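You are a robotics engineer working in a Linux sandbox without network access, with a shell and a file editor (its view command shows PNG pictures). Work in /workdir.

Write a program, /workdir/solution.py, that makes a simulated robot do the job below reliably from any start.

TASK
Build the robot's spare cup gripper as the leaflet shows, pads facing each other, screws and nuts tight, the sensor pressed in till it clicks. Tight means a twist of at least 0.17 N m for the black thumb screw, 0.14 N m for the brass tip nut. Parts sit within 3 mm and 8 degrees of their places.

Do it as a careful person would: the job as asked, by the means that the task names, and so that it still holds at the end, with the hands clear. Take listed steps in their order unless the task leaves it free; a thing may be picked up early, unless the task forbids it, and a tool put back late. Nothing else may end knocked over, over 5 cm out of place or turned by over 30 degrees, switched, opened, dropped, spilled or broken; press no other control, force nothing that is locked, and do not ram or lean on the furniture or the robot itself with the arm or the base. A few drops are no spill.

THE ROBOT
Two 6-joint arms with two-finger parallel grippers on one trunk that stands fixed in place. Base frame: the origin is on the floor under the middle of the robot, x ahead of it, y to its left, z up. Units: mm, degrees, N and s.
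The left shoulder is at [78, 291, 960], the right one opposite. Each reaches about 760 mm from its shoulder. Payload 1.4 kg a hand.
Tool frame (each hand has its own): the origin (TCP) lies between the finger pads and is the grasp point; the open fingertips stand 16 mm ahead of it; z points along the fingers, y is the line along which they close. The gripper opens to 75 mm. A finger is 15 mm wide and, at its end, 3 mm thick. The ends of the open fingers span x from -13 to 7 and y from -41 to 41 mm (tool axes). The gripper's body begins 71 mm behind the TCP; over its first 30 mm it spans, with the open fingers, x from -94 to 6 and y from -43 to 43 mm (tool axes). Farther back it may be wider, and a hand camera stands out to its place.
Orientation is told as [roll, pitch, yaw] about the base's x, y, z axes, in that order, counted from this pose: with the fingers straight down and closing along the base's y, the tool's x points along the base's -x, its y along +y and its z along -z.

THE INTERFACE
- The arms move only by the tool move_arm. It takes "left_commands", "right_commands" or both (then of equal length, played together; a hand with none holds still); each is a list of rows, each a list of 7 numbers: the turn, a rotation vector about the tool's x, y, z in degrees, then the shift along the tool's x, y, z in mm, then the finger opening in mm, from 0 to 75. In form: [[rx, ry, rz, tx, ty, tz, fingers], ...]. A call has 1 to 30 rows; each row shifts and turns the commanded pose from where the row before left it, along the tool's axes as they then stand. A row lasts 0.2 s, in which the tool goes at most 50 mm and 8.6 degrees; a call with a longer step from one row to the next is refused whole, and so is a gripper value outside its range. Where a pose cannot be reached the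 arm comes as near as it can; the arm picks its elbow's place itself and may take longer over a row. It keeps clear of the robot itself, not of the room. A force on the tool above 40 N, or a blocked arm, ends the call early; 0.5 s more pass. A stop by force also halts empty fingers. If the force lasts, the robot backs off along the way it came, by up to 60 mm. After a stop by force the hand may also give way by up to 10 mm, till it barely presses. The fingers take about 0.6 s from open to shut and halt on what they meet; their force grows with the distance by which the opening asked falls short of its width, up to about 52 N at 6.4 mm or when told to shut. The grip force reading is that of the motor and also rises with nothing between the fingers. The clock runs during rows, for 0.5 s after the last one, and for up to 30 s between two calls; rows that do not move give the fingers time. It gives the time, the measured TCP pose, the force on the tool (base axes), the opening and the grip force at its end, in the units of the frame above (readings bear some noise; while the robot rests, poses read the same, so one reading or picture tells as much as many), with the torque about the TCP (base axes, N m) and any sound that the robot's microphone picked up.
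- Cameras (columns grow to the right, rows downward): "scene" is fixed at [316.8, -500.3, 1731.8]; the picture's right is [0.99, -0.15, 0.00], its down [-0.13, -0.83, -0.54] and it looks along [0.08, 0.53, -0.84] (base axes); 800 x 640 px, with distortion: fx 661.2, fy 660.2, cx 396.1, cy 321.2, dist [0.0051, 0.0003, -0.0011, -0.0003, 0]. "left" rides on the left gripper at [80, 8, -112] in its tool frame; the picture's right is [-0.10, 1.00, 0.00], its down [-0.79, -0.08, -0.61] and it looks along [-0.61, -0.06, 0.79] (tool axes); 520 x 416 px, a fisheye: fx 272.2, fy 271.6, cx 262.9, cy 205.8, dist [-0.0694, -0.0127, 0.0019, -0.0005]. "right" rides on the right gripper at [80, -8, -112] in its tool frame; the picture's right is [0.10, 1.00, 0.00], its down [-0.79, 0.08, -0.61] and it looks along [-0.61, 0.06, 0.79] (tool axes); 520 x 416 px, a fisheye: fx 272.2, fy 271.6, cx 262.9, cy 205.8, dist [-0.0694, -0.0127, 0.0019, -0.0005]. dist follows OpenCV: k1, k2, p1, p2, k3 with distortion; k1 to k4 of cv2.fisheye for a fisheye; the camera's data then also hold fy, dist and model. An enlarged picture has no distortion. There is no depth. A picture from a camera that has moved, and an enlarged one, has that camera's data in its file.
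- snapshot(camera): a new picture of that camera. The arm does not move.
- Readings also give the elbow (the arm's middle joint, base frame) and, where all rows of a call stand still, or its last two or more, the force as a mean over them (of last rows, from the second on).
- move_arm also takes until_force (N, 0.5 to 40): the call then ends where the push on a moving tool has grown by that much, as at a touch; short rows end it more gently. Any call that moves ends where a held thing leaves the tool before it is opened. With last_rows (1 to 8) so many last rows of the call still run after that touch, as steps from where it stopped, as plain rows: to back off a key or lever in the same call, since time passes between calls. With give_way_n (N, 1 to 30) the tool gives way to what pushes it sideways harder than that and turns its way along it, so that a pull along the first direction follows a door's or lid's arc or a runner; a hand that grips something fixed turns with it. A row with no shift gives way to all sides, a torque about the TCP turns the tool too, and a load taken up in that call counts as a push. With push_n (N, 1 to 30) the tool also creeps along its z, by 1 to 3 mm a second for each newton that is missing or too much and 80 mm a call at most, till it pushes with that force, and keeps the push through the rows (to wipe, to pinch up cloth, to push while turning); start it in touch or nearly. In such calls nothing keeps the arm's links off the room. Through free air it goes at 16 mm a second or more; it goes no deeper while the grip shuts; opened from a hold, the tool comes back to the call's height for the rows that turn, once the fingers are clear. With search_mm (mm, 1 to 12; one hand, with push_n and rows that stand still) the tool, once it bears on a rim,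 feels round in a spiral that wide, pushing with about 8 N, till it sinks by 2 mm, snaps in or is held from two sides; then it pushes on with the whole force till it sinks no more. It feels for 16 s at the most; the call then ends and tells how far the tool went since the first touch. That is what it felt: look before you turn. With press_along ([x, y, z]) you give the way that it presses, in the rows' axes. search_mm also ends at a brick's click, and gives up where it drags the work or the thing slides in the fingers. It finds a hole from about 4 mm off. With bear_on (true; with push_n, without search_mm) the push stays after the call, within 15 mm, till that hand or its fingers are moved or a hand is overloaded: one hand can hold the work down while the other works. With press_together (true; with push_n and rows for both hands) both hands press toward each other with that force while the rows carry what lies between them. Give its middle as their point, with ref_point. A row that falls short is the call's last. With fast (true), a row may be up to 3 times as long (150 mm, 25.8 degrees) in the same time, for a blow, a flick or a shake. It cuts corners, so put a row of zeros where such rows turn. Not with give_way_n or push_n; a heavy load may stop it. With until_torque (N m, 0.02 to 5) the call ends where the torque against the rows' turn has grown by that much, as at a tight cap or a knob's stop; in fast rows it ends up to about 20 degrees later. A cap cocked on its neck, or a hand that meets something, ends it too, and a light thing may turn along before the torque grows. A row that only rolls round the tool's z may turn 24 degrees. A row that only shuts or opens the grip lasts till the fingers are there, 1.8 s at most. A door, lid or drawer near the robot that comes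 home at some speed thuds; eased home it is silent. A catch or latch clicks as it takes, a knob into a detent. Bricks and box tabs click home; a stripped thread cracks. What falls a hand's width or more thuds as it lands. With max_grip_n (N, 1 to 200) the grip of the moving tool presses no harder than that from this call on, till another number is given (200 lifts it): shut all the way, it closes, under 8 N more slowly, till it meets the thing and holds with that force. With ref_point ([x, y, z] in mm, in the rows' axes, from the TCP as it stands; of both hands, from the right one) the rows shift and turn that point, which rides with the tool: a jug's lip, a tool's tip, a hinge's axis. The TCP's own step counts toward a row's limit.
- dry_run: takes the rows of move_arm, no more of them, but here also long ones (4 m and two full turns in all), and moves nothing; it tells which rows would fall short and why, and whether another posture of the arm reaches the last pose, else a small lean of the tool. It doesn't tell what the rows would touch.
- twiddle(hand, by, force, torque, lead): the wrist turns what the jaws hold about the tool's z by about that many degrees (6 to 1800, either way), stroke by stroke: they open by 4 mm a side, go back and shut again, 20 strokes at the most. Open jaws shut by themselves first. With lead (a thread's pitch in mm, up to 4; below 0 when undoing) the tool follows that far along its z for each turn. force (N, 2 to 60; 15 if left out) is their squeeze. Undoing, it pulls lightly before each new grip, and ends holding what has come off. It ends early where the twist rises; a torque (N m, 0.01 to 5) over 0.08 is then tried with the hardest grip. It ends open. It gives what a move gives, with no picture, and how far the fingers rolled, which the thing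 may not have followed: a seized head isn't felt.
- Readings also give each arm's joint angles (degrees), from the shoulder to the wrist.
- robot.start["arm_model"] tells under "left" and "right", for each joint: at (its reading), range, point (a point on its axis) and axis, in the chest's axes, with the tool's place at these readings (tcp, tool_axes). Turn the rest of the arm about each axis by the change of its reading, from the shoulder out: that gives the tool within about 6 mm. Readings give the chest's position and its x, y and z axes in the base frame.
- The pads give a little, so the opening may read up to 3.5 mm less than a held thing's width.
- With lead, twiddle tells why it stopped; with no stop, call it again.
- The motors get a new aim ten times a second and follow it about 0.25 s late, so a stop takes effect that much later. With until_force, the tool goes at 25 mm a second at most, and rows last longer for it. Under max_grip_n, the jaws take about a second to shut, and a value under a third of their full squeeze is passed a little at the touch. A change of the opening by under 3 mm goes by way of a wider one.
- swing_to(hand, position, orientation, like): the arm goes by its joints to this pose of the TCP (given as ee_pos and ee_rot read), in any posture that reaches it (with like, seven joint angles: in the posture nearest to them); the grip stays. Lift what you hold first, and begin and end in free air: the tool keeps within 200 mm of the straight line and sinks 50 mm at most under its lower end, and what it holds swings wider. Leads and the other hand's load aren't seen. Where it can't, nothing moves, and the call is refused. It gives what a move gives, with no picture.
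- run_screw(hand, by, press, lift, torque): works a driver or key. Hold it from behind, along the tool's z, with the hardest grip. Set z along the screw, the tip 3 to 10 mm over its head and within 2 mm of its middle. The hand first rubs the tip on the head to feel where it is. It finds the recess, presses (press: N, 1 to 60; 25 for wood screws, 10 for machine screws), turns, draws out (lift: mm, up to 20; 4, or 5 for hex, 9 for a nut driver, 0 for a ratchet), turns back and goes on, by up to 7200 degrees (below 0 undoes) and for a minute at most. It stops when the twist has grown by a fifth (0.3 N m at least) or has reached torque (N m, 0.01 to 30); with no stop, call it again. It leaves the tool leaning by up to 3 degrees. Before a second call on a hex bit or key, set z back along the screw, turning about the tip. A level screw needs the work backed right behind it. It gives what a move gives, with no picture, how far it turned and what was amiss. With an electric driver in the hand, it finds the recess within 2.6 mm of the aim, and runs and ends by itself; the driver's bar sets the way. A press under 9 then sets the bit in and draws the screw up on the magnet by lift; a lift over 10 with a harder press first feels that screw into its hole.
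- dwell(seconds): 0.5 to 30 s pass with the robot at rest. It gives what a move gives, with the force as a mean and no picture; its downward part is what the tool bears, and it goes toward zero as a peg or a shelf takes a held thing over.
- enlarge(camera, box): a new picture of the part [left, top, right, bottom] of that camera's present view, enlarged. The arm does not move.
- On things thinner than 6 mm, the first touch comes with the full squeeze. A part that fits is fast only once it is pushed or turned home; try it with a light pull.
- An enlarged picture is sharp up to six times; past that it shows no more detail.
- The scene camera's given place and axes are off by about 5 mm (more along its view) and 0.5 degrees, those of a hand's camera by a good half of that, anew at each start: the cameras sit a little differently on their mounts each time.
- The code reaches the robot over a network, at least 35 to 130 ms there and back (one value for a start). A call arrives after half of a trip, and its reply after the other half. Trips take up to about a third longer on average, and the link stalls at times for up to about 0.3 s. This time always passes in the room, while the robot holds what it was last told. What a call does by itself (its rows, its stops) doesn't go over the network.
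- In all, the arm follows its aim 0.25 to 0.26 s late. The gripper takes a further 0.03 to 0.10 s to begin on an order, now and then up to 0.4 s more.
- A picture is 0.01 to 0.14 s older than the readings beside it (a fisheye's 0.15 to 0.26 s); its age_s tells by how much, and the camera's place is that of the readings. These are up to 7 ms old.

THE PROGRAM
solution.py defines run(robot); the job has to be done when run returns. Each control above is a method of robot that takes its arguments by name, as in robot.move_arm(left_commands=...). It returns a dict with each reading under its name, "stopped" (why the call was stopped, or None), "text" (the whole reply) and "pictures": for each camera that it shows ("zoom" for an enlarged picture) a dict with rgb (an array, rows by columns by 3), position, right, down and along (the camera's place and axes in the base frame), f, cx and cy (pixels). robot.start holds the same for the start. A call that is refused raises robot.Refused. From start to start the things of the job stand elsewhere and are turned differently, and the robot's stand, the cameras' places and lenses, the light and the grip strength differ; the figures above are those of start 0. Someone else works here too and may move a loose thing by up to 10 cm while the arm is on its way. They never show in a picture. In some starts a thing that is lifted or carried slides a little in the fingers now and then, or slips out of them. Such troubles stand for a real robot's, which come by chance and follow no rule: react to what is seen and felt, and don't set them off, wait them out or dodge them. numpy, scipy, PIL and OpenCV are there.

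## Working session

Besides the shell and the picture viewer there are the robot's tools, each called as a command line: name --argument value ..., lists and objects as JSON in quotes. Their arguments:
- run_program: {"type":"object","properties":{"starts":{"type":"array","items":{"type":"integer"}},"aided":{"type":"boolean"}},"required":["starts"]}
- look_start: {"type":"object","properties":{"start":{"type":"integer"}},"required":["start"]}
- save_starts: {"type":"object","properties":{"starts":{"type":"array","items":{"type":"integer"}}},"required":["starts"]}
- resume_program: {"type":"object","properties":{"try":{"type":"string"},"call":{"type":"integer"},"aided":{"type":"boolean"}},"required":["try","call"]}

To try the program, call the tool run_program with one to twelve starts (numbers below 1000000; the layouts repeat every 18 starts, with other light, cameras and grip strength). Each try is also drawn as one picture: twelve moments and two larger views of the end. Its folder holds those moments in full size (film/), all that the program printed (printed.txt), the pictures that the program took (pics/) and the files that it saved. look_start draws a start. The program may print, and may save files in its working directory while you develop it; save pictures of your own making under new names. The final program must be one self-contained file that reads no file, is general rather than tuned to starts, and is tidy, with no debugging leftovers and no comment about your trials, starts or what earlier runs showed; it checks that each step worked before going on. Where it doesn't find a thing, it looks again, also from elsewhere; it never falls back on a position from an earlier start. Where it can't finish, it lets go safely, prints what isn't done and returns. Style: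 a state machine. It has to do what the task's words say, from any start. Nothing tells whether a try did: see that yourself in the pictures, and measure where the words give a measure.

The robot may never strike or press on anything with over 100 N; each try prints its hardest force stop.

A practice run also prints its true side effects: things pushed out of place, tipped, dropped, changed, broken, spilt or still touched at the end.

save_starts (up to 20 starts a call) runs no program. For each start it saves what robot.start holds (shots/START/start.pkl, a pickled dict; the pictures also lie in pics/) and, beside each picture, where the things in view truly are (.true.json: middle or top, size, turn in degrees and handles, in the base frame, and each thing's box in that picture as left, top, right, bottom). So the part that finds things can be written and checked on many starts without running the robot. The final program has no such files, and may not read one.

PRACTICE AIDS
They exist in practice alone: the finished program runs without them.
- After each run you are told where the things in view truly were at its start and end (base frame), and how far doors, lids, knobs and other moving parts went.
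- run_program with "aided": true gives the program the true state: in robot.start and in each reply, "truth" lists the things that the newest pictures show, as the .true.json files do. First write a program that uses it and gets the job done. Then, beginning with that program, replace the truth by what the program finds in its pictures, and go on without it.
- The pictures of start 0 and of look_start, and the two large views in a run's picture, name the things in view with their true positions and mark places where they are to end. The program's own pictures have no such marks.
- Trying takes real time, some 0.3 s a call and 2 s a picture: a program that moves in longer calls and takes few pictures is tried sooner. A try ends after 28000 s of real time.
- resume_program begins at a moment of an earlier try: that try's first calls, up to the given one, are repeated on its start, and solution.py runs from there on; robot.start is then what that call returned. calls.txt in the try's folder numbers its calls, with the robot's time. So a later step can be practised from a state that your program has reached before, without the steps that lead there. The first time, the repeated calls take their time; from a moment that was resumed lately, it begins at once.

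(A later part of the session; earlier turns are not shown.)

```bash
cd /workdir && cat src/m7_cell.py && cat dev/t12.py && cat dev/ed.py
```

```text
from m6_arm import *
def log(*a): pass


# ----------------------------------------------------------------------------
# The work cell: what stands where. Everything is told relative to the housing as it was first found.
# ----------------------------------------------------------------------------

FREE = np.array([30.0, 30, 30, 10, 10, 10])
BENCH = rect(-570, 560, -300, 190)


class Part:
    """One part of the kit. hole: its place in the board, if it stands in a hole there. sway: how unsure its tilt is."""

    def __init__(self, kind, frame, score, hole=None, sway=0.4):
        self.kind, self.frame, self.score, self.hole, self.sway = kind, frame, score, hole, sway
        self.seat, self.outlook = None, 0.0

    def centre(self):
        return apply(self.frame, self.kind.shape.ball()[0])

    def corners(self):
        return apply(self.frame, self.kind.shape.corners())


@functools.lru_cache(None)
def platform_shape(margin=0):
    shape = Shape("platform")
    shape.block(rect(-110, 150 + margin, -420 - margin, 420 + margin), 800 - margin, 848 + margin)
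    shape.block(circle(30 + margin, -40, count=8), 848, 1500)
    for y in (-300, 300):
        shape.block(circle(38 + margin, 60, y, 12), 848, 1000)
    return shape


def perched(kind, perches):
    """How a part may lie on the mouth of its seat: turned, or for the cover, rocked about the line of its dowels."""
    if kind is COVER:
        return [perch @ spin(angle, -0.2 * angle, yaw) for perch in perches for angle, yaw in grid(span(28, 4), (-1.5, 0, 1.5))]
    return [perch @ spin(z=angle) for perch in perches for angle in span(24, 8)]


class Cell:
    def __init__(self, robot):
        self.robot = robot
        self.arms = [Arm(self, side) for side in ("left", "right")]
        self.lens = robot.start["pictures"]["scene"]
        self.eye = camera_of(self.lens)
        self.housing = None
        self.fixtures = {"platform": (platform_shape(), np.eye(4))}
        self.parts, self.lost, self.doubted = [], [], []
        self.working = None
        self.clicked = False

    def call(self, name, **arguments):
        reply = getattr(self.robot, name)(**arguments)
        for arm in self.arms:
            if arm.side + "_ee_pos" in reply:
                arm.read(reply)
        for sound in re.findall("snap|click|pop", " ".join(re.findall("heard.*", reply["text"].lower()))):
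            self.clicked = sound != "pop"
        return reply

    def add(self, part):
        if part.kind is BOARD:
            self.fixtures["board"] = BOARD.shape, part.frame
            self.parts += [Part(DOWEL, part.frame @ hole, 0.6, hole) for hole in DOWEL_HOLES]
            return
        if part.kind is COVER:
            self.fixtures.setdefault("cradle", (CRADLE, part.frame))
        self.parts.append(part)

    def lose(self, part):
        self.parts.remove(part)
        self.lost.append(part)

    def doubt(self, part):
        """Forget what may have been taken for a part in error, and don't take it for one again."""
        self.parts.remove(part)
        self.doubted.append(part)

    def believes(self, part):
        return not any(other.kind is part.kind and norm(other.centre() - part.centre()) < 15 for other in self.doubted)

    def prune(self):
        """Where more of a kind have been seen than the kit holds, forget those that show least clearly now."""
        for kind in KINDS:
            for part in self.loose(kind) * (self.lacking(kind) < 0):
                found = self.fit_resting(kind, [part.frame], self.scene_view(part.corners(), 20), 6.0, part)
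                if found.count > 40 and found.score < 0.4:
                    part.score = found.score
            while self.lacking(kind) < 0:
                self.parts.remove(min(self.loose(kind), key=lambda part: part.score))

    def area(self, x0, x1):
        return apply(self.housing, grid((x0, x1), (-220, 190), (-HOUSING_HEIGHT, -20)))

    def loose(self, kind=None):
        held = [arm.held for arm in self.arms]
        return [part for part in self.parts if kind in (None, part.kind) and not part.seat and part not in held]

    def lacking(self, kind):
        return kind.count - sum(part.kind is kind for part in self.parts)

    def wanted(self):
        return [kind for kind in KINDS if self.lacking(kind) > 0]

    def standing(self, *left_out):
        """The shape and pose of everything that is not in a hand."""
        left_out += tuple(arm.held for arm in self.arms)
        return list(self.fixtures.values()) + [(part.kind.shape, part.frame) for part in self.parts if part not in left_out]

    def room(self, solids, enough, *left_out, floor=True):
        """The room round some solids, as far as it is less than enough. From itself the robot keeps wide open jaws off."""
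        room, things = enough, self.standing(*left_out)
        centres = np.array([apply(frame, shape.ball()[0]) for shape, frame in things])
        radii = np.array([shape.ball()[1] for shape, _ in things])
        for shape, frame in solids:
            if floor:
                room = min(room, apply(frame, shape.corners())[:, 2].min() - TABLE)
            widest = jaws_shape(75) if shape.name == "jaws" else shape
            room = min(room, clearance(widest, frame, platform_shape(14), np.eye(4), max(room, 1.0)))
            centre, radius = shape.ball()
            for k in np.flatnonzero(norm(centres - apply(frame, centre)) < radii + radius + room):
                room = min(room, clearance(shape, frame, *things[k], max(room, 1.0)))
        return room

    def blockers(self, *left_out):
        held = [(arm.held.kind.shape, arm.tool() @ arm.grasp, 1.5) for arm in self.arms if arm.held and arm.held not in left_out]
        return held + [(shape, frame, 0.0) for shape, frame in self.standing(*left_out)]

    def scene_view(self, points=None, margin=8.0):
        box = [0, 0, *np.shape(self.lens["rgb"])[1::-1]]
        if points is not None:
            local = apply(inv(self.eye), points)
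            local = np.vstack([local + corner for corner in grid((-margin, margin), (-margin, margin), (0,))])
            box = box_round(self.lens, local, np.array(box[2:]) / 6)
        picture = self.call("enlarge", camera="scene", box=box)["pictures"]["zoom"]
        screens = [(shape, inv(self.eye) @ frame, grow + 1) for arm in self.arms for shape, frame, grow in arm.blockers()]
        return View(picture, self.eye, screens)

    def ledges(self):
        """The faces of the work that a fallen part may lie on: a frame on each, and its half sizes."""
        covered = any(part.seat and part.kind is COVER for part in self.parts)
        faces = ([(6, (114, 28))] if covered else [(-9.75, (78, 19.5)), (0, (114, 28))]) + [(-61, (89, 59))]
        return [(self.housing @ flat(z=z), half) for z, half in faces] * bool(self.lost)

    def footing(self, kind, spot_at):
        """The topmost place for a thing of this kind to stand on, given where it would be at each height."""
        sizes = {"board": (16, (125, 60))} if kind is not COVER else {"board": (16, (125, 60)), "cradle": (0, (40, 30))}
        faces = [(self.fixtures[name][1] @ flat(z=top), half) for name, (top, half) in sizes.items() if name in self.fixtures]
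        for frame, half in self.ledges() + faces:
            if (np.abs(apply(inv(frame), spot_at(frame[2, 3]))[:2]) < half).all():
                return spot_at(frame[2, 3])
        return spot_at(TABLE + (12 if kind is COVER and "cradle" not in self.fixtures else 0))

    def fit_resting(self, kind, frames, view, reach, *left_out, sway=0.4):
        """Fit a part that rests on something level, near one of these poses."""
        slack = slack_about(frames[0], pose(apply(frames[0], kind.shape.ball()[0])), (5, 5, 0.5, sway, sway, 10))
        return search([view], [(kind.shape, np.eye(4))], frames, reach, slack, self.blockers(*left_out), keep=min(len(frames), 3))

    # Keeping the arms apart

    def parking(self, arm):
        """The folded posture in which an arm hides least of the table from the scene camera."""
        table = np.vstack([grid(span(550, 50), span(160, 40), (-HOUSING_HEIGHT,)), grid(span(120, 10), span(30, 15), (0, 80))])
        table, choices = apply(self.housing, table), []
        for heading in (-10, -35, -60, -85, -110):
            joints = Arm.FOLDED + (heading, 0, 0, 0, 0, 0)
            solids = arm.solids(arm.tool_at(joints)) + [(arm.links(joints), np.eye(4))]
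            share = np.any([hidden(table, self.eye[:3, 3], *solid) for solid in solids], 0).mean()
            choices.append((share + abs(heading + 40) * 1e-4, joints))
        return min(choices, key=lambda choice: choice[0])[1]

    def strain(self, arm, tools, rise):
        """How badly an arm works at each of these tool poses, and up to so far above them."""
        raised_tools = tools.copy()
        raised_tools[:, 2, 3] += rise
        (joints, spare), (_, spare_above) = arm.chain.inverse(tools), arm.chain.inverse(raised_tools)
        lean = np.degrees(np.arccos(np.clip(-tools[:, 2, 2], -1, 1)))
        sight = np.degrees(np.arcsin(tools[:, 2, :3] @ unit(arm.mount[:3, 3])))
        cost = ((np.maximum(78 - joints[:, 2], 0) / 18) ** 2 + (lean / 45) ** 2 + (np.maximum(35 - sight, 0) / 20) ** 2
                + (np.maximum(20 - np.minimum(spare, spare_above + 4), 0) / 8) ** 2 + (joints[:, 5] / 200) ** 2
                + 1.5 * arm.wariness(tools))
        other = self.arms[self.arms[0] is arm]
        apart = norm((tools[:, :3, 3] - other.chain.forward(other.parked)[0][:3, 3])[:, :2])
        return np.where((spare > 7) & (spare_above > 3) & (apart > 190), cost, np.inf)

    def park(self, arm, aside=0.0):
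        joints = np.r_[np.clip(arm.parked[0] + aside, -120, 0), arm.parked[1:]]
        if np.abs(joints - arm.joints).max() > 5:
            arm.swing(joints)
        arm.trim = np.eye(4)
        self.working = None

    def make_way(self, arm):
        if self.working not in (None, arm):
            self.park(self.working)
        self.working = arm

    # Finding the housing, and the cameras from it

    def housing_guesses(self, view):
        """Places where a picture shows a bright rim round a dark pocket."""
        xs, ys, pitch = np.arange(-100, 950, 3.0), np.arange(-850, 850, 3.0), 3.0
        plan, inside = plan_view(view, flat(z=TABLE + HOUSING_HEIGHT), xs, ys)
        tone = np.log(plan.min(2) + 15).astype(np.float32)
        stencil, guesses = grid(span(120, pitch), span(120, pitch), (0,)), []
        for yaw in range(0, 180, 4):
            x, y = np.abs(apply(flat(yaw=-yaw), stencil)[:, :2]).T.reshape(2, 81, 81)
            rim, pocket = (x < 112) & (y < 27) & ((x > 79) | (y > 20)), (x < 74) & (y < 15)
            light, dark = (cv2.filter2D(tone, -1, (mask / mask.sum()).astype(np.float32)) for mask in (rim, pocket))
            uneven = cv2.filter2D(tone ** 2, -1, (rim / rim.sum()).astype(np.float32)) - light ** 2
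            match = (light - dark - np.sqrt(np.abs(uneven))) * inside
            row, column = np.unravel_index(match.argmax(), match.shape)
            guesses.append((match.max(), flat(xs[row], ys[column], TABLE + HOUSING_HEIGHT, yaw)))
        guesses.sort(key=lambda guess: -guess[0])
        apart = []
        for _, frame in guesses:
            if all(gap(frame, other)[0] > 60 for other in apart):
                apart.append(frame)
        return apart[:3]

    def find_housing(self):
        group = [(HOUSING, np.eye(4))]
        for guess in self.housing_guesses(self.scene_view()):
            view = self.scene_view(apply(guess, HOUSING.corners()), 15)
            found = search([view], group, [guess @ flat(yaw=yaw) for yaw in (-2, 0, 2)], 12, (12, 12, 8, 1, 1, 3))
            if found.score > 0.55 and found.count > 150:
                level = flat(*found.frame[:2, 3], TABLE + HOUSING_HEIGHT, yaw_of(found.frame))
                self.eye = level @ inv(fit([view], group, found.frame, FREE, reaches=(3,)).frame) @ self.eye
                self.housing = level @ flat(yaw=180 * (level[:2, 1] @ level[:2, 3] > 0))
                self.fixtures["housing"] = HOUSING, self.housing
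                return True
        return False

    def find_leaflet(self):
        view, group = self.scene_view(), [(LEAFLET, np.eye(4))]
        frames = [self.housing @ flat(x, y, -HOUSING_HEIGHT, yaw) for x, y, yaw in grid(span(240, 80), (-200, -280), span(24, 3))]
        found = search([view], group, frames, 45, (30, 30, 3, 0.5, 0.5, 4), self.blockers(), keep=3)
        if found.score > 0.5:
            self.fixtures["leaflet"] = LEAFLET, found.frame
        return found.score > 0.5

    def sight_work(self, arm, views, reach=5.0):
        """Find the hand camera from the housing in its pictures. Returns whether that worked."""
        firm = [part for part in self.parts if part.seat and part.kind is COVER]
        group = [(HOUSING, np.eye(4))] + [(part.kind.shape, inv(self.housing) @ part.frame) for part in firm]
        blockers = [blocker for blocker in self.blockers(*firm) if blocker[0] is not HOUSING]
        camera = views[0].camera
        carried = carry_step(inv(self.housing) @ camera)
        stiffness = np.linalg.inv(carried @ arm.calibration.uncertainty(arm.joints) @ carried.T * 2)
        frames = [self.housing @ flat(yaw=yaw) for yaw in span(reach / 8, 3)] if reach > 16 else [self.housing]
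        found = search(views, group, frames, reach, stiffness, blockers, level=False, keep=1 + 2 * (reach > 16))
        if found.score < 0.5 or found.count < 40:
            return False
        seen_from = self.housing @ inv(found.frame) @ camera
        carried = carry_step(inv(camera) @ found.frame)
        arm.calibration.learn(arm.joints, seen_from, carried @ np.linalg.inv(found.information + stiffness / 50) @ carried.T)
        arm.trim = seen_from @ inv(arm.calibration.camera(arm.joints))
        for view in views:
            view.camera = seen_from
        return True

    def sight_tower(self, rack, views):
        """Find a rack anew, with all that it carries: it can slide in the housing, and rock a little."""
        tower = [part for part in self.parts if part.seat and part.seat.root() is rack]
        firm = [part for part in tower if part.kind not in (PAD, NUT)]
        before, guided = rack.part.frame, rack.home(self.housing)
        group = [(part.kind.shape, inv(before) @ part.frame) for part in firm]
        steps = grid(span(7, 0.35), (-0.3, 0.3), (0,), span(1.5, 0.375), (0,), (0,))
        found = search_along(views, group, guided @ flat((inv(guided) @ before)[0, 3]), steps,
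                             (8, 0.5, 0.3, 0.7, 0.6, 0.7), self.blockers(*firm))
        if found.score > 0.35:
            for part in tower:
                part.frame = found.frame @ inv(before) @ part.frame
        for part in firm:
            if part.kind is not RACK:
                nominal = part.kind.nearest(part.seat.frame(self.housing), part.frame)
                found = fit(views, [(part.kind.shape, np.eye(4))], part.frame, (0.3, 0.3, 0.2, 0.3, 0.3, 3),
                            self.blockers(part), (6, 3), nominal)
                part.frame = found.frame if found.score > 0.4 and gap(found.frame, nominal)[0] < 1.2 else nominal
        for part in tower:
            if part.kind is PAD:
                part.frame = part.seat.frame(self.housing)

    def sight_seat(self, arm, seat, points, reach=2.0):
        """Measure anew where a hand and a seat are. Returns the views, which show these points too."""
        along = np.clip(seat.home(np.eye(4))[0, 3], -80, 80)
        wider = np.vstack([apply(self.housing, grid((along - 36, along + 36), (-28, 28), (0,))), points])
        views = [arm.view(wider, reach + 2), self.scene_view(wider)]
        if not self.sight_work(arm, views[:1], reach + 3):
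            self.sight_work(arm, views[:1], 15)
        if not views[0].inside(views[0].project(points)).all() and seat.kind is not COVER:
            views.insert(0, arm.view(points, reach + 12))
        if seat.root().kind is RACK and seat.root().part:
            self.sight_tower(seat.root(), views)
        return views

    def sight_seated(self, arm, seat, part):
        """Look along a seat's axis for a part that is not held. Returns the best match."""
        views = self.sight_seat(arm, seat, apply(seat.frame(self.housing), part.kind.shape.corners()) + UP * 4, 4.0)
        slides = span(5, 0.5) if part.kind is RACK else (0,)
        tilts = span(4, 0.5) if part.kind is COVER else (0,)
        steps = grid(slides, (0,), np.arange(-1, min(seat.entries[-1], 16) + 2, 0.4), (0,), tilts, (0,))
        slack = np.maximum((0.6, 0.6, 0, 1, 1, 2), np.ptp(steps, axis=0))
        return search_along(views, [(part.kind.shape, np.eye(4))], seat.frame(self.housing), steps, slack, self.blockers(part))

    def sight_perched(self, arm, seat, part):
        """Look for a part that has fallen onto the mouth of its seat. Returns the best match."""
        perches = [shifted(seat.frame(self.housing), UP * entry) for entry in seat.entries]
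        views = self.sight_seat(arm, seat, np.vstack([apply(perch, part.kind.shape.corners()) for perch in perches]), 6.0)
        return search(views, [(part.kind.shape, np.eye(4))], perched(part.kind, perches), 6, (4, 3, 3, 4, 4, 5),
                      self.blockers(part), keep=5)

    def look_at(self, arm, seat):
        """Bring a hand's camera to where it has a free, slanting view of a seat and leaves one to the scene camera."""
        spot = apply(seat.home(self.housing), UP * (seat.kind.height - 2))
        tools, joints = arm.viewpoints(spot, (250, 320), (4, 16))
        eyes = (tools @ arm.mount)[:, :3, 3]
        for k in np.argsort(np.abs(unit(eyes - spot)[:, 2] - 0.7) + norm(joints - arm.joints) / 300)[:200]:
            screened = any(hidden(spot[None], eyes[k], *thing, 3)[0] for thing in self.standing(*self.loose(seat.kind)))
            if not screened and self.room(arm.solids(tools[k]), 25) >= 25:
                arm.travel(tools[k], within=0)
                break
        return arm

    def look_down_on(self, spot):
        """Bring a hand's camera over a spot; returns that arm, or None."""
        for arm in sorted(self.arms, key=lambda arm: norm(spot - arm.chain.base)):
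            tools, joints = arm.viewpoints(spot, (330, 400, 480), (4, 16))
            steep = unit((tools @ arm.mount)[:, :3, 3] - spot)[:, 2] - 0.001 * np.abs(joints - Chain.SQUARE)[:, 4:].sum(1)
            for k in np.argsort(-steep)[:40]:
                if steep[k] > 0.55 and tools[k, 2, 3] > TABLE + 140 and self.room(arm.solids(tools[k], 75), 35) >= 35:
                    self.calibrate(arm)
                    arm.travel(tools[k], Arm.WIDEST, 0)
                    return arm
        return None

    def calibrate(self, arm):
        """Look at the housing from all round, and at the arm's own fingers, unless that has been done."""
        if arm.calibrated:
            return
        target = self.housing[:3, 3]
        tools, joints = arm.viewpoints(target, (280, 360, 450, 560), (4, 16))
        eyes = (tools @ arm.mount)[:, :3, 3] - target
        usable = (tools[:, 2, 3] > TABLE + 165) & (unit(eyes)[:, 2] > 0.42)
        tools, joints, far = tools[usable], joints[usable], norm(eyes[usable])
        novelty, chosen = np.full(len(tools), 90.0), []
        while len(chosen) < 7 and novelty.max() > 0:
            best = np.argmax(novelty * np.maximum(1.6 - far / 500, 0.1))
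            if self.room(arm.solids(tools[best]), 60) >= 60:
                chosen.append(joints[best])
                novelty = np.minimum(novelty, norm((joints - joints[best]) * (2, 1.5, 1, 1, 1, 0.6)))
            novelty[best] = 0
        finger_views = []
        while chosen:
            arm.trim = np.eye(4)
            arm.swing(chosen.pop(int(np.argmin([norm(choice - arm.joints) for choice in chosen]))), 50)
            reach = (70, 45, 30, 25)[min(len(arm.calibration.sightings), 3)]
            self.sight_work(arm, [arm.view(apply(self.housing, HOUSING.corners()), reach * 0.7)], reach)
            if len(chosen) % 2:
                finger_views.append(arm.view(apply(arm.tool(), grid((6,), (-36, 36), (-25, 18)))))
                finger_views[-1].camera, finger_views[-1].screens = arm.mount, ()
        found = search(finger_views, [(jaws_shape(50), np.eye(4))], [np.eye(4)], 9, (3, 3, 3, 0.25, 0.25, 0.25), level=False, keep=3)
        if len(arm.calibration.sightings) < 4 or found.score < 0.4:
            raise Setback("the %s hand's camera could not be calibrated" % arm.side)
        arm.mount = inv(found.frame) @ arm.mount
        arm.calibrated = True
from off import *
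import time
def rebuild(a):
    """A cell from the scene pictures of a run without checkpoints."""
    run=rundir(a); R=Rep(run); R.start=pickle.load(open('/workdir/shots/%d/start.pkl'%(int(a[4:])%18),'rb'))
    R.start['pictures']['scene'].update(json.load(open(run+'/pics/000_scene.json'))); c=m.Cell(R)
    for arm in c.arms: arm.joints=arm.parked.copy()
    assert c.find_housing()
    for arm in c.arms: arm.parked=c.parking(arm); arm.joints=arm.parked.copy()
    c.find_leaflet(); return c,R
def view(c,R,n): R.n=n-1; return c.scene_view()
def show(c): print([(p.kind.name,p.centre().round(),round(m.tilt_of(p.frame)),round(p.score,2),p.sway) for p in c])
def scan(c,R,n,kinds):
    V=view(c,R,n); S=m.Scan(c,V,V.at_height(V.size/2,750)); t=time.time()
    P=S.parts(kinds,V.at_height(m.grid((0,V.size[0]),(0,V.size[1])),750)); print(n,round(time.time()-t,1),end=' '); show(P); return P
if __name__=='__main__':
    M[3].DEBUG=0
    c,R=rebuild('041s196'); m.survey(c,c.scene_view,c.area(-560,560),[m.BOARD,m.COVER]); show(c.parts); M[3].DEBUG=1
    for n in (399,401,404):
        for p in c.loose(m.COVER): c.lose(p)
        scan(c,R,n,[m.COVER])
    M[3].DEBUG=0
    c,R=rebuild('041s202'); m.survey_bench(c); show(c.loose(m.PINION)); c.lose(c.loose(m.PINION)[0])
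    for n in range(73,84):
        if n not in (78,81):
            for p in scan(c,R,n,[m.PINION]): c.parts.remove(p)
import glob
def path(k): return glob.glob('/workdir/src/%s*.py'%k)[0]
def edit(k,*pairs):
    p=path(k); s=open(p).read()
    for a,b in zip(pairs[::2],pairs[1::2]):
        assert s.count(a)==1,(p,a,s.count(a))
        s=s.replace(a,b)
    open(p,'w').write(s)
def redef(k,name,text):
    """Replace the def called name (first match) by text."""
    import re
    p=path(k); L=open(p).read().split('\n')
    i=[n for n,l in enumerate(L) if re.match(r'\s*(def|class) %s\\b'.replace('\\\\','\\')%name,l)][0]; ind=len(L[i])-len(L[i].lstrip()); j=i+1
    while j<len(L) and (not L[j].strip() or len(L[j])-len(L[j].lstrip())>ind): j+=1
    while not L[j-1].strip(): j-=1
    if not text: j+=1
    L[i:j]=text.strip('\n').split('\n') if text else []
    open(p,'w').write('\n'.join(L))
```

```bash
cd /workdir && cat src/mb_job.py
```

```text
from ma_skills import *


# ----------------------------------------------------------------------------
# The job as a state machine: each state returns the next one
# ----------------------------------------------------------------------------

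class Job:
    PATIENCE = 10

    def __init__(self, robot):
        self.cell = Cell(robot)
        self.steps = leaflet_steps()
        self.seats = [seat for step in self.steps for seat in step]
        self.untrued = list(self.steps[-1])
        self.handling = self.winding = None
        self.setbacks = self.relays = self.searches = 0
        self.state = self.locate

    def run(self):
        while self.state:
            try:
                self.state = self.state()
            except Exception as trouble:
                log('' if isinstance(trouble, Setback) else __import__('traceback').format_exc())
                print("Setback:", trouble)
                log("SETBACK", trouble)
                self.state = self.after_setback()
        self.report()

    def after_setback(self):
        self.setbacks += 1
        if self.setbacks < self.PATIENCE + 3:
            return self.recover
        return None if self.state == self.abandon else self.abandon

    def report(self):
        missing = ["%s not %s" % (seat.kind.name, "fastened" if seat.part else "in place")
                   for seat in self.seats if not (seat.part and seat.fastened)]
        print("Not done: " + ", ".join(missing) if missing else "The gripper is built.")

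    def open_steps(self):
        return [free for step in self.steps if (free := [seat for seat in step if not seat.part])]

    def progress(self):
        self.setbacks = self.relays = 0
        self.cell.doubted = []
        for arm in self.cell.arms:
            arm.failures = []

    # Finding things

    def locate(self):
        """Find the housing and the leaflet, moving the arms out of the scene camera's way as needed."""
        cell = self.cell
        for heading in (-45, -100, -15):
            for arm in cell.arms:
                arm.parked[0] = heading
                cell.park(arm)
            if cell.find_housing():
                break
        else:
            raise Setback("the housing is not to be seen")
        for arm in cell.arms:
            arm.parked = cell.parking(arm)
            cell.park(arm)
        cell.find_leaflet()
        return self.take_stock

    def take_stock(self):
        """Look for the parts that are unaccounted for with the scene camera, also behind the parked arms."""
        cell = self.cell
        for aside in (0, -28, 28):
            for arm in cell.arms:
                cell.park(arm, aside)
            survey_bench(cell)
            if not cell.wanted():
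                break
        for arm in cell.arms:
            cell.park(arm)
        return self.look_closer if cell.wanted() else self.choose

    def look_closer(self):
        """Look for them with the hands' cameras, from other places each time."""
        cell = self.cell
        self.searches += 1
        patterns = grid((-100, 100, -300, 300, -480, 480), (-150, 0, 150)), grid((0, -200, 200, -400, 400), (-90, 90))
        for spot in apply(cell.housing, raised(patterns[self.searches % 2], -HOUSING_HEIGHT)):
            if cell.wanted() and (arm := cell.look_down_on(spot)):
                survey(cell, arm.view, spot + grid((-130, 130), (-130, 130), (0,)), cell.wanted())
                cell.prune()
        return self.choose

    def choose(self):
        cell, open_steps = self.cell, self.open_steps()
        log('stock', [(p.kind.name, p.frame[:2, 3].round(), int(tilt_of(p.frame)), round(p.score, 2)) for p in cell.loose()])
        if self.setbacks >= self.PATIENCE or self.relays >= self.PATIENCE:
            return self.finish
        cell.prune()
        if any(seat.part and not seat.fastened for seat in self.seats):
            return self.tighten
        if not open_steps:
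            return self.true_up if self.untrued else self.finish
        if not self.handling:
            foresee(cell, open_steps)
        seats = open_steps[0]
        if not cell.loose(seats[0].kind):
            cell.doubted = []
            raise Setback("no %s is in sight" % seats[0].kind.name)
        move = plan_ahead(cell, open_steps[1:]) or plan(cell, seats)
        if move is None:
            for part in cell.loose(seats[0].kind):
                cell.doubt(part)
            raise Setback("no arm can bring the %s to its seat" % seats[0].kind.name)
        log('PLAN', move.part.kind.name, move.arm.side, 'cost %.1f' % move.cost, 'lean', [round(np.sign(-(f @ move.hold.tool)[2, 0]) * (180 - tilt_of(f @ move.hold.tool))) for f in (move.start, move.end)], 'seat' if move.seat else 'rough' if move.hold.rough else 'relay')
        cell.calibrate(move.arm)
        self.handling = Handling(cell, move)
        return self.pick

    # Fitting one part

    def pick(self):
        self.handling.pick()
        return self.offer if self.handling.seat else self.relay

    def relay(self):
        self.relays += 1
        self.handling.set_down(self.handling.move.end)
        return self.take_stock if self.cell.lacking(self.handling.kind) > 0 else self.choose

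    def offer(self):
        self.handling.offer()
        return self.push_home

    def push_home(self):
        self.handling.push_home()
        return self.let_go

    def let_go(self):
        self.handling.release()
        return self.inspect

    def inspect(self):
        """See that the part has stayed in its seat, and all the way down."""
        cell, handling = self.cell, self.handling
        part, seat = handling.part, handling.seat
        found = cell.sight_seated(handling.arm, seat, part)
        if found.score < 0.4 or found.count < 25 or handling.fallen:
            found = max(found, cell.sight_seated(cell.look_at(handling.arm, seat), seat, part), key=Fit.evidence)
        if handling.fallen:
            found = max(found, cell.sight_perched(handling.arm, seat, part), key=Fit.evidence)
        height = (apply(found.frame, handling.sole()) - apply(seat.frame(cell.housing), handling.sole()))[:, 2].max()
        log('SEATED', part.kind.name, round(found.score, 2), step_of(inv(seat.home(cell.housing)) @ found.frame), found.count)
        if found.score < (0.52 if handling.fallen else 0.3):
            cell.lose(part)
            raise Setback("the %s is not in its seat" % part.kind.name)
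        part.frame, handling.fallen = found.frame, False
        home = cell.clicked if part.kind is SENSOR else height < seat.rest * (part.kind in THREADED) + 1.8 + 0.25 * handling.retakes
        if not home:
            return self.retake
        part.seat, seat.part, seat.fastened = seat, part, part.kind not in THREADED
        if part.kind is not RACK:
            part.frame = shifted(seat.frame(cell.housing), UP * height * (part.kind in THREADED))
        self.progress()
        return self.choose

    def retake(self):
        if self.handling.retakes > 3 or not self.handling.retake():
            raise Setback("the %s does not go home" % self.handling.kind.name)
        return self.push_home

    def wind_on(self, seat):
        """Bring a hand over a screw or nut."""
        strokes = plan_strokes(self.cell, seat)
        if strokes is None:
            raise Setback("no arm can turn the %s" % seat.kind.name)
        log('STROKES', strokes[0].side, 180 - tilt_of(strokes[2]), strokes[3])
        self.cell.calibrate(strokes[0])
        self.winding = Winding(self.cell, seat, *strokes)
        self.winding.hover()
        return self.winding

    def tighten(self):
        seat = next(seat for seat in self.seats if seat.part and not seat.fastened)
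        winding = self.wind_on(seat)
        winding.descend()
        tight = winding.wind()
        winding.withdraw()
        winding.sight()
        self.winding = None
        if not tight or winding.height() > 2.2:
            raise Setback("the %s is not tight" % seat.kind.name)
        seat.fastened = True
        self.progress()
        return self.choose

    def true_up(self):
        """Leave a rack, with all that it carries, where the leaflet shows it."""
        seat = self.untrued[0]
        winding = self.wind_on(seat)
        for leeway in (1.2, 1.3, 1.5, 1.8, 2.0):
            log('NOTE rack astray %.1f' % rack_astray(self.cell, winding.arm, seat, 60))
            if abs(rack_astray(self.cell, winding.arm, seat, 60)) < leeway:
                break
            winding.centre()
            winding.withdraw()
            winding.sight()
        self.winding = None
        self.untrued.remove(seat)
        return self.choose

    # Setbacks, and the end

    def recover(self):
        """Free the hand, whatever went wrong, and see what lies where now."""
        cell, handling, winding, self.winding = self.cell, self.handling, self.winding, None
        if cell.housing is None:
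            return self.locate
        if cell.working:
            cell.working.failures.append(cell.working.tool())
        if winding:
            winding.withdraw()
        if handling and handling.arm.held:
            if handling.holding():
                return self.put_back
            if handling.note_fall():
                return self.inspect
            cell.lose(handling.part)
        cell.prune()
        return self.take_stock if cell.wanted() else self.choose

    def put_back(self):
        handling = self.handling
        if not handling.draw_out():
            handling.fallen = True
            handling.arm.relax()
            return self.let_go
        handling.set_down(handling.move.start)
        return self.take_stock if self.cell.wanted() else self.choose

    def abandon(self):
        """Put down what is held, right where the hand is."""
        if self.handling and (arm := self.handling.arm).held:
            arm.steer(shifted(arm.tool(), UP * (TABLE + 16 - arm.tool()[2, 3])), 4.0, False, until_force=14)
            arm.relax()
            self.handling.release()

    def finish(self):
        for arm in self.cell.arms:
            self.cell.park(arm)


def run(robot):
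    cv2.setNumThreads(1)
    Job(robot).run()
```

```bash
cd /workdir && cat src/ma_skills.py
```

```text
from m9_plan import *
def log(*a): pass


# ----------------------------------------------------------------------------
# Carrying out one move
# ----------------------------------------------------------------------------

class Handling:
    def __init__(self, cell, move):
        self.cell, self.move = cell, move
        self.arm, self.part, self.kind, self.hold, self.seat = move.arm, move.part, move.part.kind, move.hold, move.seat
        self.group = [(self.kind.shape, np.eye(4))]
        self.misses = self.retakes = 0
        self.fallen = False

    # Picking up

    def grip_pose(self, rise=0.0):
        """The tool's pose for the planned hold, on the part as it was last seen."""
        seen = self.kind.nearest(self.part.frame, self.move.start)
        axes = flat(yaw=yaw_of(seen @ inv(self.move.start))) @ self.move.start @ self.hold.tool
        return pose((seen @ self.hold.tool)[:3, 3] + self.move.access.way(axes) * rise, axes[:3, :3])

    def headroom(self, tool):
        """How far the tool has to rise till its fingertips are over the part."""
        return self.part.corners()[:, 2].max() - apply(tool, jaws_shape(self.hold.width).corners())[:, 2].min()

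    def recognise(self):
        """Look anew at whatever lies where the part is thought to be. Returns what is amiss, or None."""
        cell, part = self.cell, self.part
        view = self.arm.view(part.corners(), 30 if part.hole is None else 60)
        if part.hole is None:
            cell.parts.remove(part)
            around = part.centre() + grid((-45, 45), (-45, 45), (0,))
            kinds = [kind for kind in KINDS if kind is self.kind or kind is not DOWEL and (cell.loose(kind) or cell.lacking(kind))]
            seen = Scan(cell, view, part.centre()).parts(kinds, np.vstack([around, part.corners()]))
            for other in sorted(seen, key=lambda other: norm(other.centre() - part.centre()))[:1]:
                if norm(other.centre() - part.centre()) > 15:
                    break
                if other.kind is not self.kind or gap(self.kind.nearest(other.frame, part.frame), part.frame)[1] > 10:
                    return "the %s lies otherwise than was thought" % other.kind.name
                cell.parts.remove(other)
                part.frame, part.sway = other.frame, other.sway
            cell.parts.append(part)
        if not self.refit(view, 8 if part.hole is None else 12):
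            cell.doubt(part)
            return "the %s is not where it was seen" % self.kind.name
        return None

    def refit(self, view, reach):
        """Measure the part's place more finely, and from its size the hand's height over it. False: it is plainly not there."""
        cell, part, group = self.cell, self.part, list(self.group)
        blockers = cell.blockers(part)
        if part.hole is not None:
            group.append((BOARD.shape, inv(part.hole)))
            blockers = [blocker for blocker in blockers if blocker[0] is not BOARD.shape]
        slack = slack_about(part.frame, pose(part.centre()), (reach, reach, 0.5, part.sway, part.sway, 3))
        found = search([view], group, [part.frame], reach, slack, blockers)
        if found.score < 0.33:
            return found.count < 15
        level, part.frame = part.centre()[2], found.frame
        doubt = min(reach, 7.5) / 3 / max(unit(view.camera[:3, 3] - part.centre())[2], 0.4)
        slack = slack_about(part.frame, pose(part.centre()), (3, 3, 3, part.sway, part.sway, 3))
        part.frame = search_in_depth([view], group, part.frame, doubt, slack, blockers).frame
        lift = UP * (level - part.centre()[2])
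        log('LIFT', round(lift[2], 1))
        part.frame, self.arm.trim = shifted(part.frame, lift), shifted(self.arm.trim, lift)
        return True

    def holding(self):
        less, more = (self.hold.width, 6) if self.hold.rough else (5, 2)
        return max(1.2, self.hold.width - less) < self.arm.opening < self.hold.width + more

    def close(self, astray):
        """Shut the jaws on the part, which lies so far from where the hold wants it. Returns whether they have it."""
        arm = self.arm
        arm.set_jaws(0, max_grip_n=200)
        if not self.holding():
            arm.set_jaws(self.hold.width + self.move.access.spare)
            self.back_off(self.headroom(arm.tool()) + 16, 6.0)
            return False
        arm.held, arm.grasp = self.part, step(step_of(astray) * (1, 0, 1, 0, 1, 0)) @ inv(self.hold.tool)
        return True

    def pick(self):
        arm, part = self.arm, self.part
        lift = self.headroom(self.grip_pose()) + 16
        arm.travel(self.grip_pose(lift), self.hold.width + self.move.access.spare)
        if amiss := self.recognise():
            raise Setback(amiss)
        arm.settle(self.grip_pose(lift - 10), 1.5)
        arm.settle(self.grip_pose(4), 1.0)
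        self.refit(arm.view(part.corners(), 25 if self.kind is DOWEL else 8), 4)
        arm.settle(self.grip_pose())
        if (thickness := np.ptp(part.corners()[:, 2])) < 8 and self.kind is DOWEL:
            arm.steer(self.grip_pose(self.headroom(self.grip_pose()) - thickness - 1), 2.0, free=False)
        if not self.close(inv(arm.tool()) @ self.kind.nearest(part.frame, self.move.start) @ self.hold.tool):
            raise Setback("the jaws did not close on the %s" % self.kind.name)
        part.outlook = 0.0
        self.back_off(30, 4.0)
        self.check_held()

    def back_off(self, height, pace):
        tool = self.arm.tool()
        self.arm.steer(shifted(tool, (UP if self.retakes else self.move.access.way(tool)) * height), pace, free=False)

    def check_held(self):
        if not self.holding():
            raise Setback("the %s slipped out of the jaws" % self.kind.name)

    # Looking at the held part

    def held_frame(self):
        return self.arm.tool() @ self.arm.grasp

    def sight_held(self, views, reach):
        """Find the part between the jaws, in which it may have slid or swung."""
        arm, tool = self.arm, self.arm.tool()
        pivot = tool @ flat(z=10)
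        blockers = self.cell.blockers(self.part)
        slack = slack_about(self.held_frame(), pivot, (reach / 3, 0.4, reach / 3, 0.7, reach / 2, 1.5))
        found = fit(views, self.group, self.held_frame(), slack, blockers, (8, 4))
        if found.score < 0.45 and found.count > 25:
            frames = [pivot @ spin(y=pitch) @ inv(pivot) @ self.held_frame() for pitch in span(30, 6)]
            slack = slack_about(self.held_frame(), pivot, (4, 0.6, 4, 1, 6, 2))
            rival = search(views, self.group, frames, 8, slack, blockers, level=False, keep=3)
            if rival.score > found.score + 0.08 and rival.count > 0.6 * found.count:
                found = rival
        if found.score > 0.33 and self.misses in (3, 7):
            found = search_in_depth(views, self.group, found.frame, 1.5, slack, blockers)
        if found.score > 0.33:
            log('grasp change', step_of(inv(pivot) @ found.frame @ inv(self.held_frame()) @ pivot))
            arm.grasp = inv(tool) @ found.frame
        return found.score > 0.33

    def sight(self, reach=2.0):
        """Measure anew where the hand, the held part and its seat are."""
        self.check_held()
        views = self.cell.sight_seat(self.arm, self.seat, apply(self.held_frame(), self.kind.shape.corners()), reach)
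        return self.sight_held(views, reach)

    # Putting in

    def goal(self):
        return self.kind.nearest(self.seat.frame(self.cell.housing), self.move.end)

    def foot(self):
        """The middle of the end that goes in first, in the part's own frame."""
        return UP * self.kind.height * (self.move.end[2, 2] < 0)

    def sole(self):
        """Points round that middle."""
        corners = self.kind.shape.corners()
        return corners[np.abs(corners[:, 2] - self.foot()[2]) < 1] * (0.75, 0.75, 0) + self.foot()

    def offset(self):
        return apply(self.held_frame(), self.foot()) - apply(self.goal(), self.foot())

    def height(self):
        """How far the part still has to go down, where it is highest."""
        return (apply(self.held_frame(), self.sole()) - apply(self.goal(), self.sole()))[:, 2].max()

    def aside(self):
        """How far beside the seat to aim: farther with each miss, and mostly along the line of sight, which is least sure."""
        along = unit((self.arm.tool()[:3, :3] @ self.arm.mount[:3, 3])[:2])
        reach, angle = max(self.misses - 1, 0), np.radians(137.5 * (self.misses - 2))
        return min(0.3 * reach, 2.2) * np.cos(angle) * along + min(0.17 * reach, 0.7) * np.sin(angle) * along[::-1] * (1, -1)

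    def tool_for(self, height):
        return shifted(self.goal(), (*self.aside(), height)) @ inv(self.arm.grasp)

    def check_grasp(self):
        """The hand follows a part that has swung in the jaws only as far as it has reach and room."""
        tool, swung = self.tool_for(self.seat.rest), norm(self.arm.grasp[:3, 2] - self.hold.tool[2, :3])
        if swung > 0.1 and (swung > 0.45 or self.cell.strain(self.arm, tool[None], self.seat.top + 14)[0] == np.inf
                            or self.cell.room(self.arm.solids(tool)[:2], 1) < 0.5):
            raise Setback("the %s has swung in the jaws" % self.kind.name)

    def bring(self, height, within):
        self.check_grasp()
        self.arm.settle(self.tool_for(height), within, 4, apply(self.arm.grasp, self.sole()), 4.0)

    def sink(self, height, pace=1.2):
        """Push the part down to this height, and return the height that it is then seen at."""
        self.check_grasp()
        self.arm.steer(self.tool_for(height), pace, free=False, until_force=16)
        self.sight()
        log('DIP', self.misses, round(height, 1), step_of(inv(self.goal()) @ self.held_frame()), self.arm.force)
        return self.height() if norm(self.offset()[:2]) < 4 else np.inf

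    def lift(self, height):
        self.arm.rise(max(height - self.offset()[2], 1), 3.0)

    def enter(self, entry):
        """Get past one close fit: hover over it, dip, and look whether the part went in."""
        rest = self.seat.rest
        while self.misses < 12:
            self.bring(entry + 3, 1.5)
            for _ in range(3):
                self.sight()
                log('align', self.offset(), turn_of((self.held_frame() @ inv(self.goal()))[:3, :3]))
                close = norm(self.offset()[:2] - self.aside()) < 1.8
                self.bring(entry + 2, 0.6)
                if close:
                    break
            for depth in (4, 7):
                height = self.sink(max(entry - depth, rest - 2))
                if height < max(entry - 3, rest + 1.3):
                    return
                if height > entry - 1:
                    break
            self.misses += 1
            self.lift(entry + 3)
        raise Setback("the %s does not go in" % self.kind.name)

    def lower(self):
        """Bring a part that has entered all the way down; ease it back where it cocks. Returns whether it got there."""
        for attempt, leeway in enumerate({COVER: (3.4, 5, 6.8), SENSOR: (3, 3, 3), NUT: (1.6, 1.6, 1.8)}.get(self.kind, (1.6, 2.3, 3))):
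            if self.sink(self.seat.rest - 1 - attempt, 3.0) < self.seat.rest + leeway:
                return True
            self.arm.steer(self.tool_for(self.offset()[2] + 1), free=False)
        return False

    def offer(self):
        """Carry the part over its seat and get it started."""
        self.arm.travel(self.tool_for(self.seat.top + 14))
        self.sight(5.0)
        self.cell.clicked = False
        self.bring(self.seat.top + 3, 1.0)
        for entry in self.seat.entries:
            self.enter(entry)

    def push_home(self):
        while not self.lower():
            self.misses += 3
            self.lift(self.seat.entries[-1] + 3)
            self.enter(self.seat.entries[-1])
        if self.kind is SENSOR:
            self.click_in()
        if self.seat.root().kind is RACK and self.kind is not NUT:
            centre_rack(self.cell, self.arm, self.seat, self.sight)

    def click_in(self):
        """Press harder step by step till the catch is heard."""
        motors = self.arm.motors
        for force in (8, 14, 20, 26):
            if self.cell.clicked:
                break
            self.arm.press(motors, force)
            self.arm.press(motors, 1.5)

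    def release(self):
        arm, tool = self.arm, self.arm.tool()
        self.part.frame, arm.held = self.held_frame(), None
        arm.set_jaws(self.hold.width + SNUG.spare)
        arm.settle(shifted(tool, UP * 2), 1.5, 2)
        arm.steer(shifted(tool, UP * (self.headroom(tool) + 12)), 6.0)

    def retake(self):
        """Take hold again of a part that has not gone all the way down."""
        tool = self.kind.nearest(self.part.frame, self.move.end) @ self.hold.tool
        self.arm.travel(shifted(tool, UP * (self.headroom(tool) + 12)), self.hold.width + ROOMY.spare)
        self.cell.sight_seat(self.arm, self.seat, self.part.corners(), 4.0)
        self.arm.settle(shifted(tool, UP * (self.headroom(tool) + 3)), 1.0)
        self.arm.settle(shifted(tool, UP * 0.7))
        self.retakes += 1
        if not self.close(inv(self.arm.tool()) @ tool):
            return False
        for entry in self.seat.entries:
            if self.offset()[2] > entry - 1.5:
                self.misses = 0
                self.lift(entry + 3)
                self.enter(entry)
        return True

    # Putting down

    def note_fall(self):
        """The part has left the jaws. Returns whether that was over its seat."""
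        over_seat = self.seat and norm(self.offset()[:2]) < 15
        self.part.frame, self.arm.held, self.fallen = self.held_frame(), None, True
        self.arm.set_jaws(self.hold.width + SNUG.spare)
        return over_seat

    def draw_out(self):
        """Lift the part clear of its seat. Returns False if it is caught there, or is best taken anew where it is."""
        if not self.seat or norm(self.offset()[:2]) > 25:
            return True
        if self.kind is COVER and self.offset()[2] < 22:
            return False
        self.arm.relax()
        self.arm.steer(shifted(self.arm.tool(), UP * max(self.seat.top + 14 - self.offset()[2], 1)), 3.0, False, until_force=20)
        return self.offset()[2] > self.seat.top + 6

    def set_down(self, end):
        """Lay the part down, to be taken up again in another way. If it has swung far, the table sets it straight."""
        arm = self.arm
        if not self.hold.rough:
            self.sight_held([arm.view(apply(self.held_frame(), self.kind.shape.corners()))], 4.0)
        planned = end @ self.hold.tool
        for share in (1, 0.6, 0.3, 0):
            tool = blend(planned, end @ inv(arm.grasp), share)
            lowest = [apply(frame, self.kind.shape.corners())[:, 2].min() for frame in (end, tool @ arm.grasp)]
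            tool = shifted(tool, UP * (lowest[0] - lowest[1]))
            if self.cell.strain(arm, tool[None], 40)[0] < np.inf and self.cell.room(arm.solids(tool)[1:2], 4) >= 4:
                break
        arm.travel(shifted(tool, UP * 25))
        self.check_held()
        arm.settle(shifted(tool, UP * 12), 0.7 if self.kind is DOWEL else 1.5)
        arm.steer(shifted(tool, UP * -3.5), 1.5, False, until_force=14)
        arm.relax()
        self.release()
        self.part.frame = shifted(end, (self.part.frame - end)[:3, 3] * (1, 1, 0))
        if self.part.hole is not None and end is self.move.start:
            self.part.frame = self.cell.fixtures["board"][1] @ self.part.hole
        else:
            self.part.hole = None
        self.recognise()


def rack_astray(cell, arm, seat, height=30):
    """How far the post of the rack under a seat has slid along the housing, at this height."""
    rack = seat.root()
    frame = rack.part.frame if rack.part else arm.tool() @ arm.grasp
    return (apply(frame, UP * height) - rack.home(cell.housing)[:3, 3]) @ cell.housing[:3, 0]


def centre_rack(cell, arm, seat, sight):
    """A rack slides easily; push it back to its place by the part that the hand holds."""
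    if abs(rack_astray(cell, arm, seat)) < 1.3:
        return
    for _ in range(8):
        astray = rack_astray(cell, arm, seat)
        log('centre', astray)
        if abs(astray) < 0.8:
            break
        arm.shift(cell.housing[:3, 0] * -np.clip(astray, -2.5, 2.5), 1.0)
        sight()
    arm.relax()


class Winding:
    """Turns a screw or nut down, stroke by stroke. At the last the jaws slip on it: their squeeze sets the twist."""

    PITCH = 1.0
    TIGHT = 0.22
    LAST_STROKE = 28

    def __init__(self, cell, seat, arm, hold, tool, stroke):
        self.cell, self.seat, self.arm, self.hold, self.stroke = cell, seat, arm, hold, stroke
        self.first = shifted(tool, -seat.frame(cell.housing)[:3, 3])
        self.foot = seat.part.frame[:3, 3]
        self.wide = hold.width + 9
        self.angle = self.unseen = 0.0
        self.idle_torques = [0.07]

    def height(self):
        return self.foot[2] - self.seat.home(self.cell.housing)[2, 3]

    def tool(self, rise=0.0):
        return orbit(shifted(self.first, self.foot + UP * rise), self.foot, [-self.angle])[0]

    def sight(self):
        found = self.cell.sight_seated(self.arm, self.seat, self.seat.part)
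        frame = self.seat.frame(self.cell.housing)
        log('HEIGHT', round(self.height(), 1), step_of(inv(frame) @ found.frame), round(found.score, 2))
        height = (found.frame - frame)[2, 3] if found.score > 0.3 else self.height()
        self.seat.part.frame = shifted(frame, UP * max(height, 0))
        self.foot, self.unseen = self.seat.part.frame[:3, 3], 0.0

    def hover(self):
        self.arm.travel(self.tool(22), self.wide)
        self.sight()

    def descend(self):
        self.arm.settle(self.tool(9), 1.0)
        self.arm.settle(self.tool(), 1.0)

    def turn_to(self, angle, opening, drift, **options):
        """Carry the jaws round to this angle, clockwise from the start of a stroke. Returns why they stopped early, or None."""
        stopped = self.arm.circle(self.tool(), self.foot, self.angle - angle, drift, opening, **options)
        self.angle = self.stroke / 2
        self.angle -= yaw_of(self.arm.tool() @ inv(self.tool()))
        return stopped

    def stroke_on(self, length, squeeze, **options):
        """Open, go back, take hold and turn, with a pull toward where the part belongs. Returns why that stopped early, or None."""
        arm, start = self.arm, (self.stroke - length) / 2
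        self.turn_to(start, self.wide, np.zeros(3), max_grip_n=200)
        self.angle = start
        if self.unseen > 650:
            arm.play([])
            self.sight()
        arm.settle(self.tool(), 1.8, 3)
        drift = np.clip(self.seat.home(self.cell.housing)[:3, 3] - self.foot, (-1.5, -1.5, -0.7), (1.5, 1.5, -0.4))
        stopped = self.turn_to(start + length, 0, drift, max_grip_n=squeeze, **options)
        turned = self.angle - start
        log('WIND', round(turned), squeeze, round(self.height(), 1), arm.torque, arm.force, arm.opening, bool(stopped))
        if abs(arm.opening + 1 - self.hold.width) > 3:
            raise Setback("the jaws lost the %s" % self.seat.kind.name)
        self.foot = self.foot + np.r_[drift[:2] * turned / length, -min(self.PITCH * turned / 360, self.height())]
        self.unseen += turned
        return stopped

    def twist(self):
        return self.arm.torque[2] - np.median(self.idle_torques)

    def run_down(self, torque):
        """Long strokes, till the twist rises or the thread should be used up."""
        for _ in range(int((self.height() / self.PITCH + 1) * 360 / self.stroke) + 1):
            if self.stroke_on(self.stroke, 36, until_torque=torque) or self.twist() > self.TIGHT:
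                break
            self.idle_torques.append(self.arm.torque[2])

    def pull_tight(self):
        """Short strokes with a squeeze that grows till the twist is enough twice over. Returns False if it turns freely."""
        squeeze, enough = 36, 0
        for _ in range(6):
            self.unseen = np.inf
            self.stroke_on(min(self.LAST_STROKE, self.stroke), squeeze)
            enough = enough + 1 if self.twist() > self.TIGHT else 0
            if self.twist() < 0.08 or enough == 2:
                break
            squeeze += 0 if enough else 4
        return enough == 2

    def wind(self):
        for torque in np.linspace(0.12, 0.2, 6):
            self.run_down(torque)
            if self.pull_tight():
                return True
        return False

    def centre(self):
        """Bring the rack back by its nut, with too light a hold to turn that."""
        self.descend()
        self.arm.set_jaws(0, max_grip_n=12)
        centre_rack(self.cell, self.arm, self.seat, self.sight)

    def withdraw(self):
        tool = self.arm.tool()
        self.arm.set_jaws(self.wide, max_grip_n=200)
        self.arm.steer(shifted(tool, UP * 22), 6.0)
```

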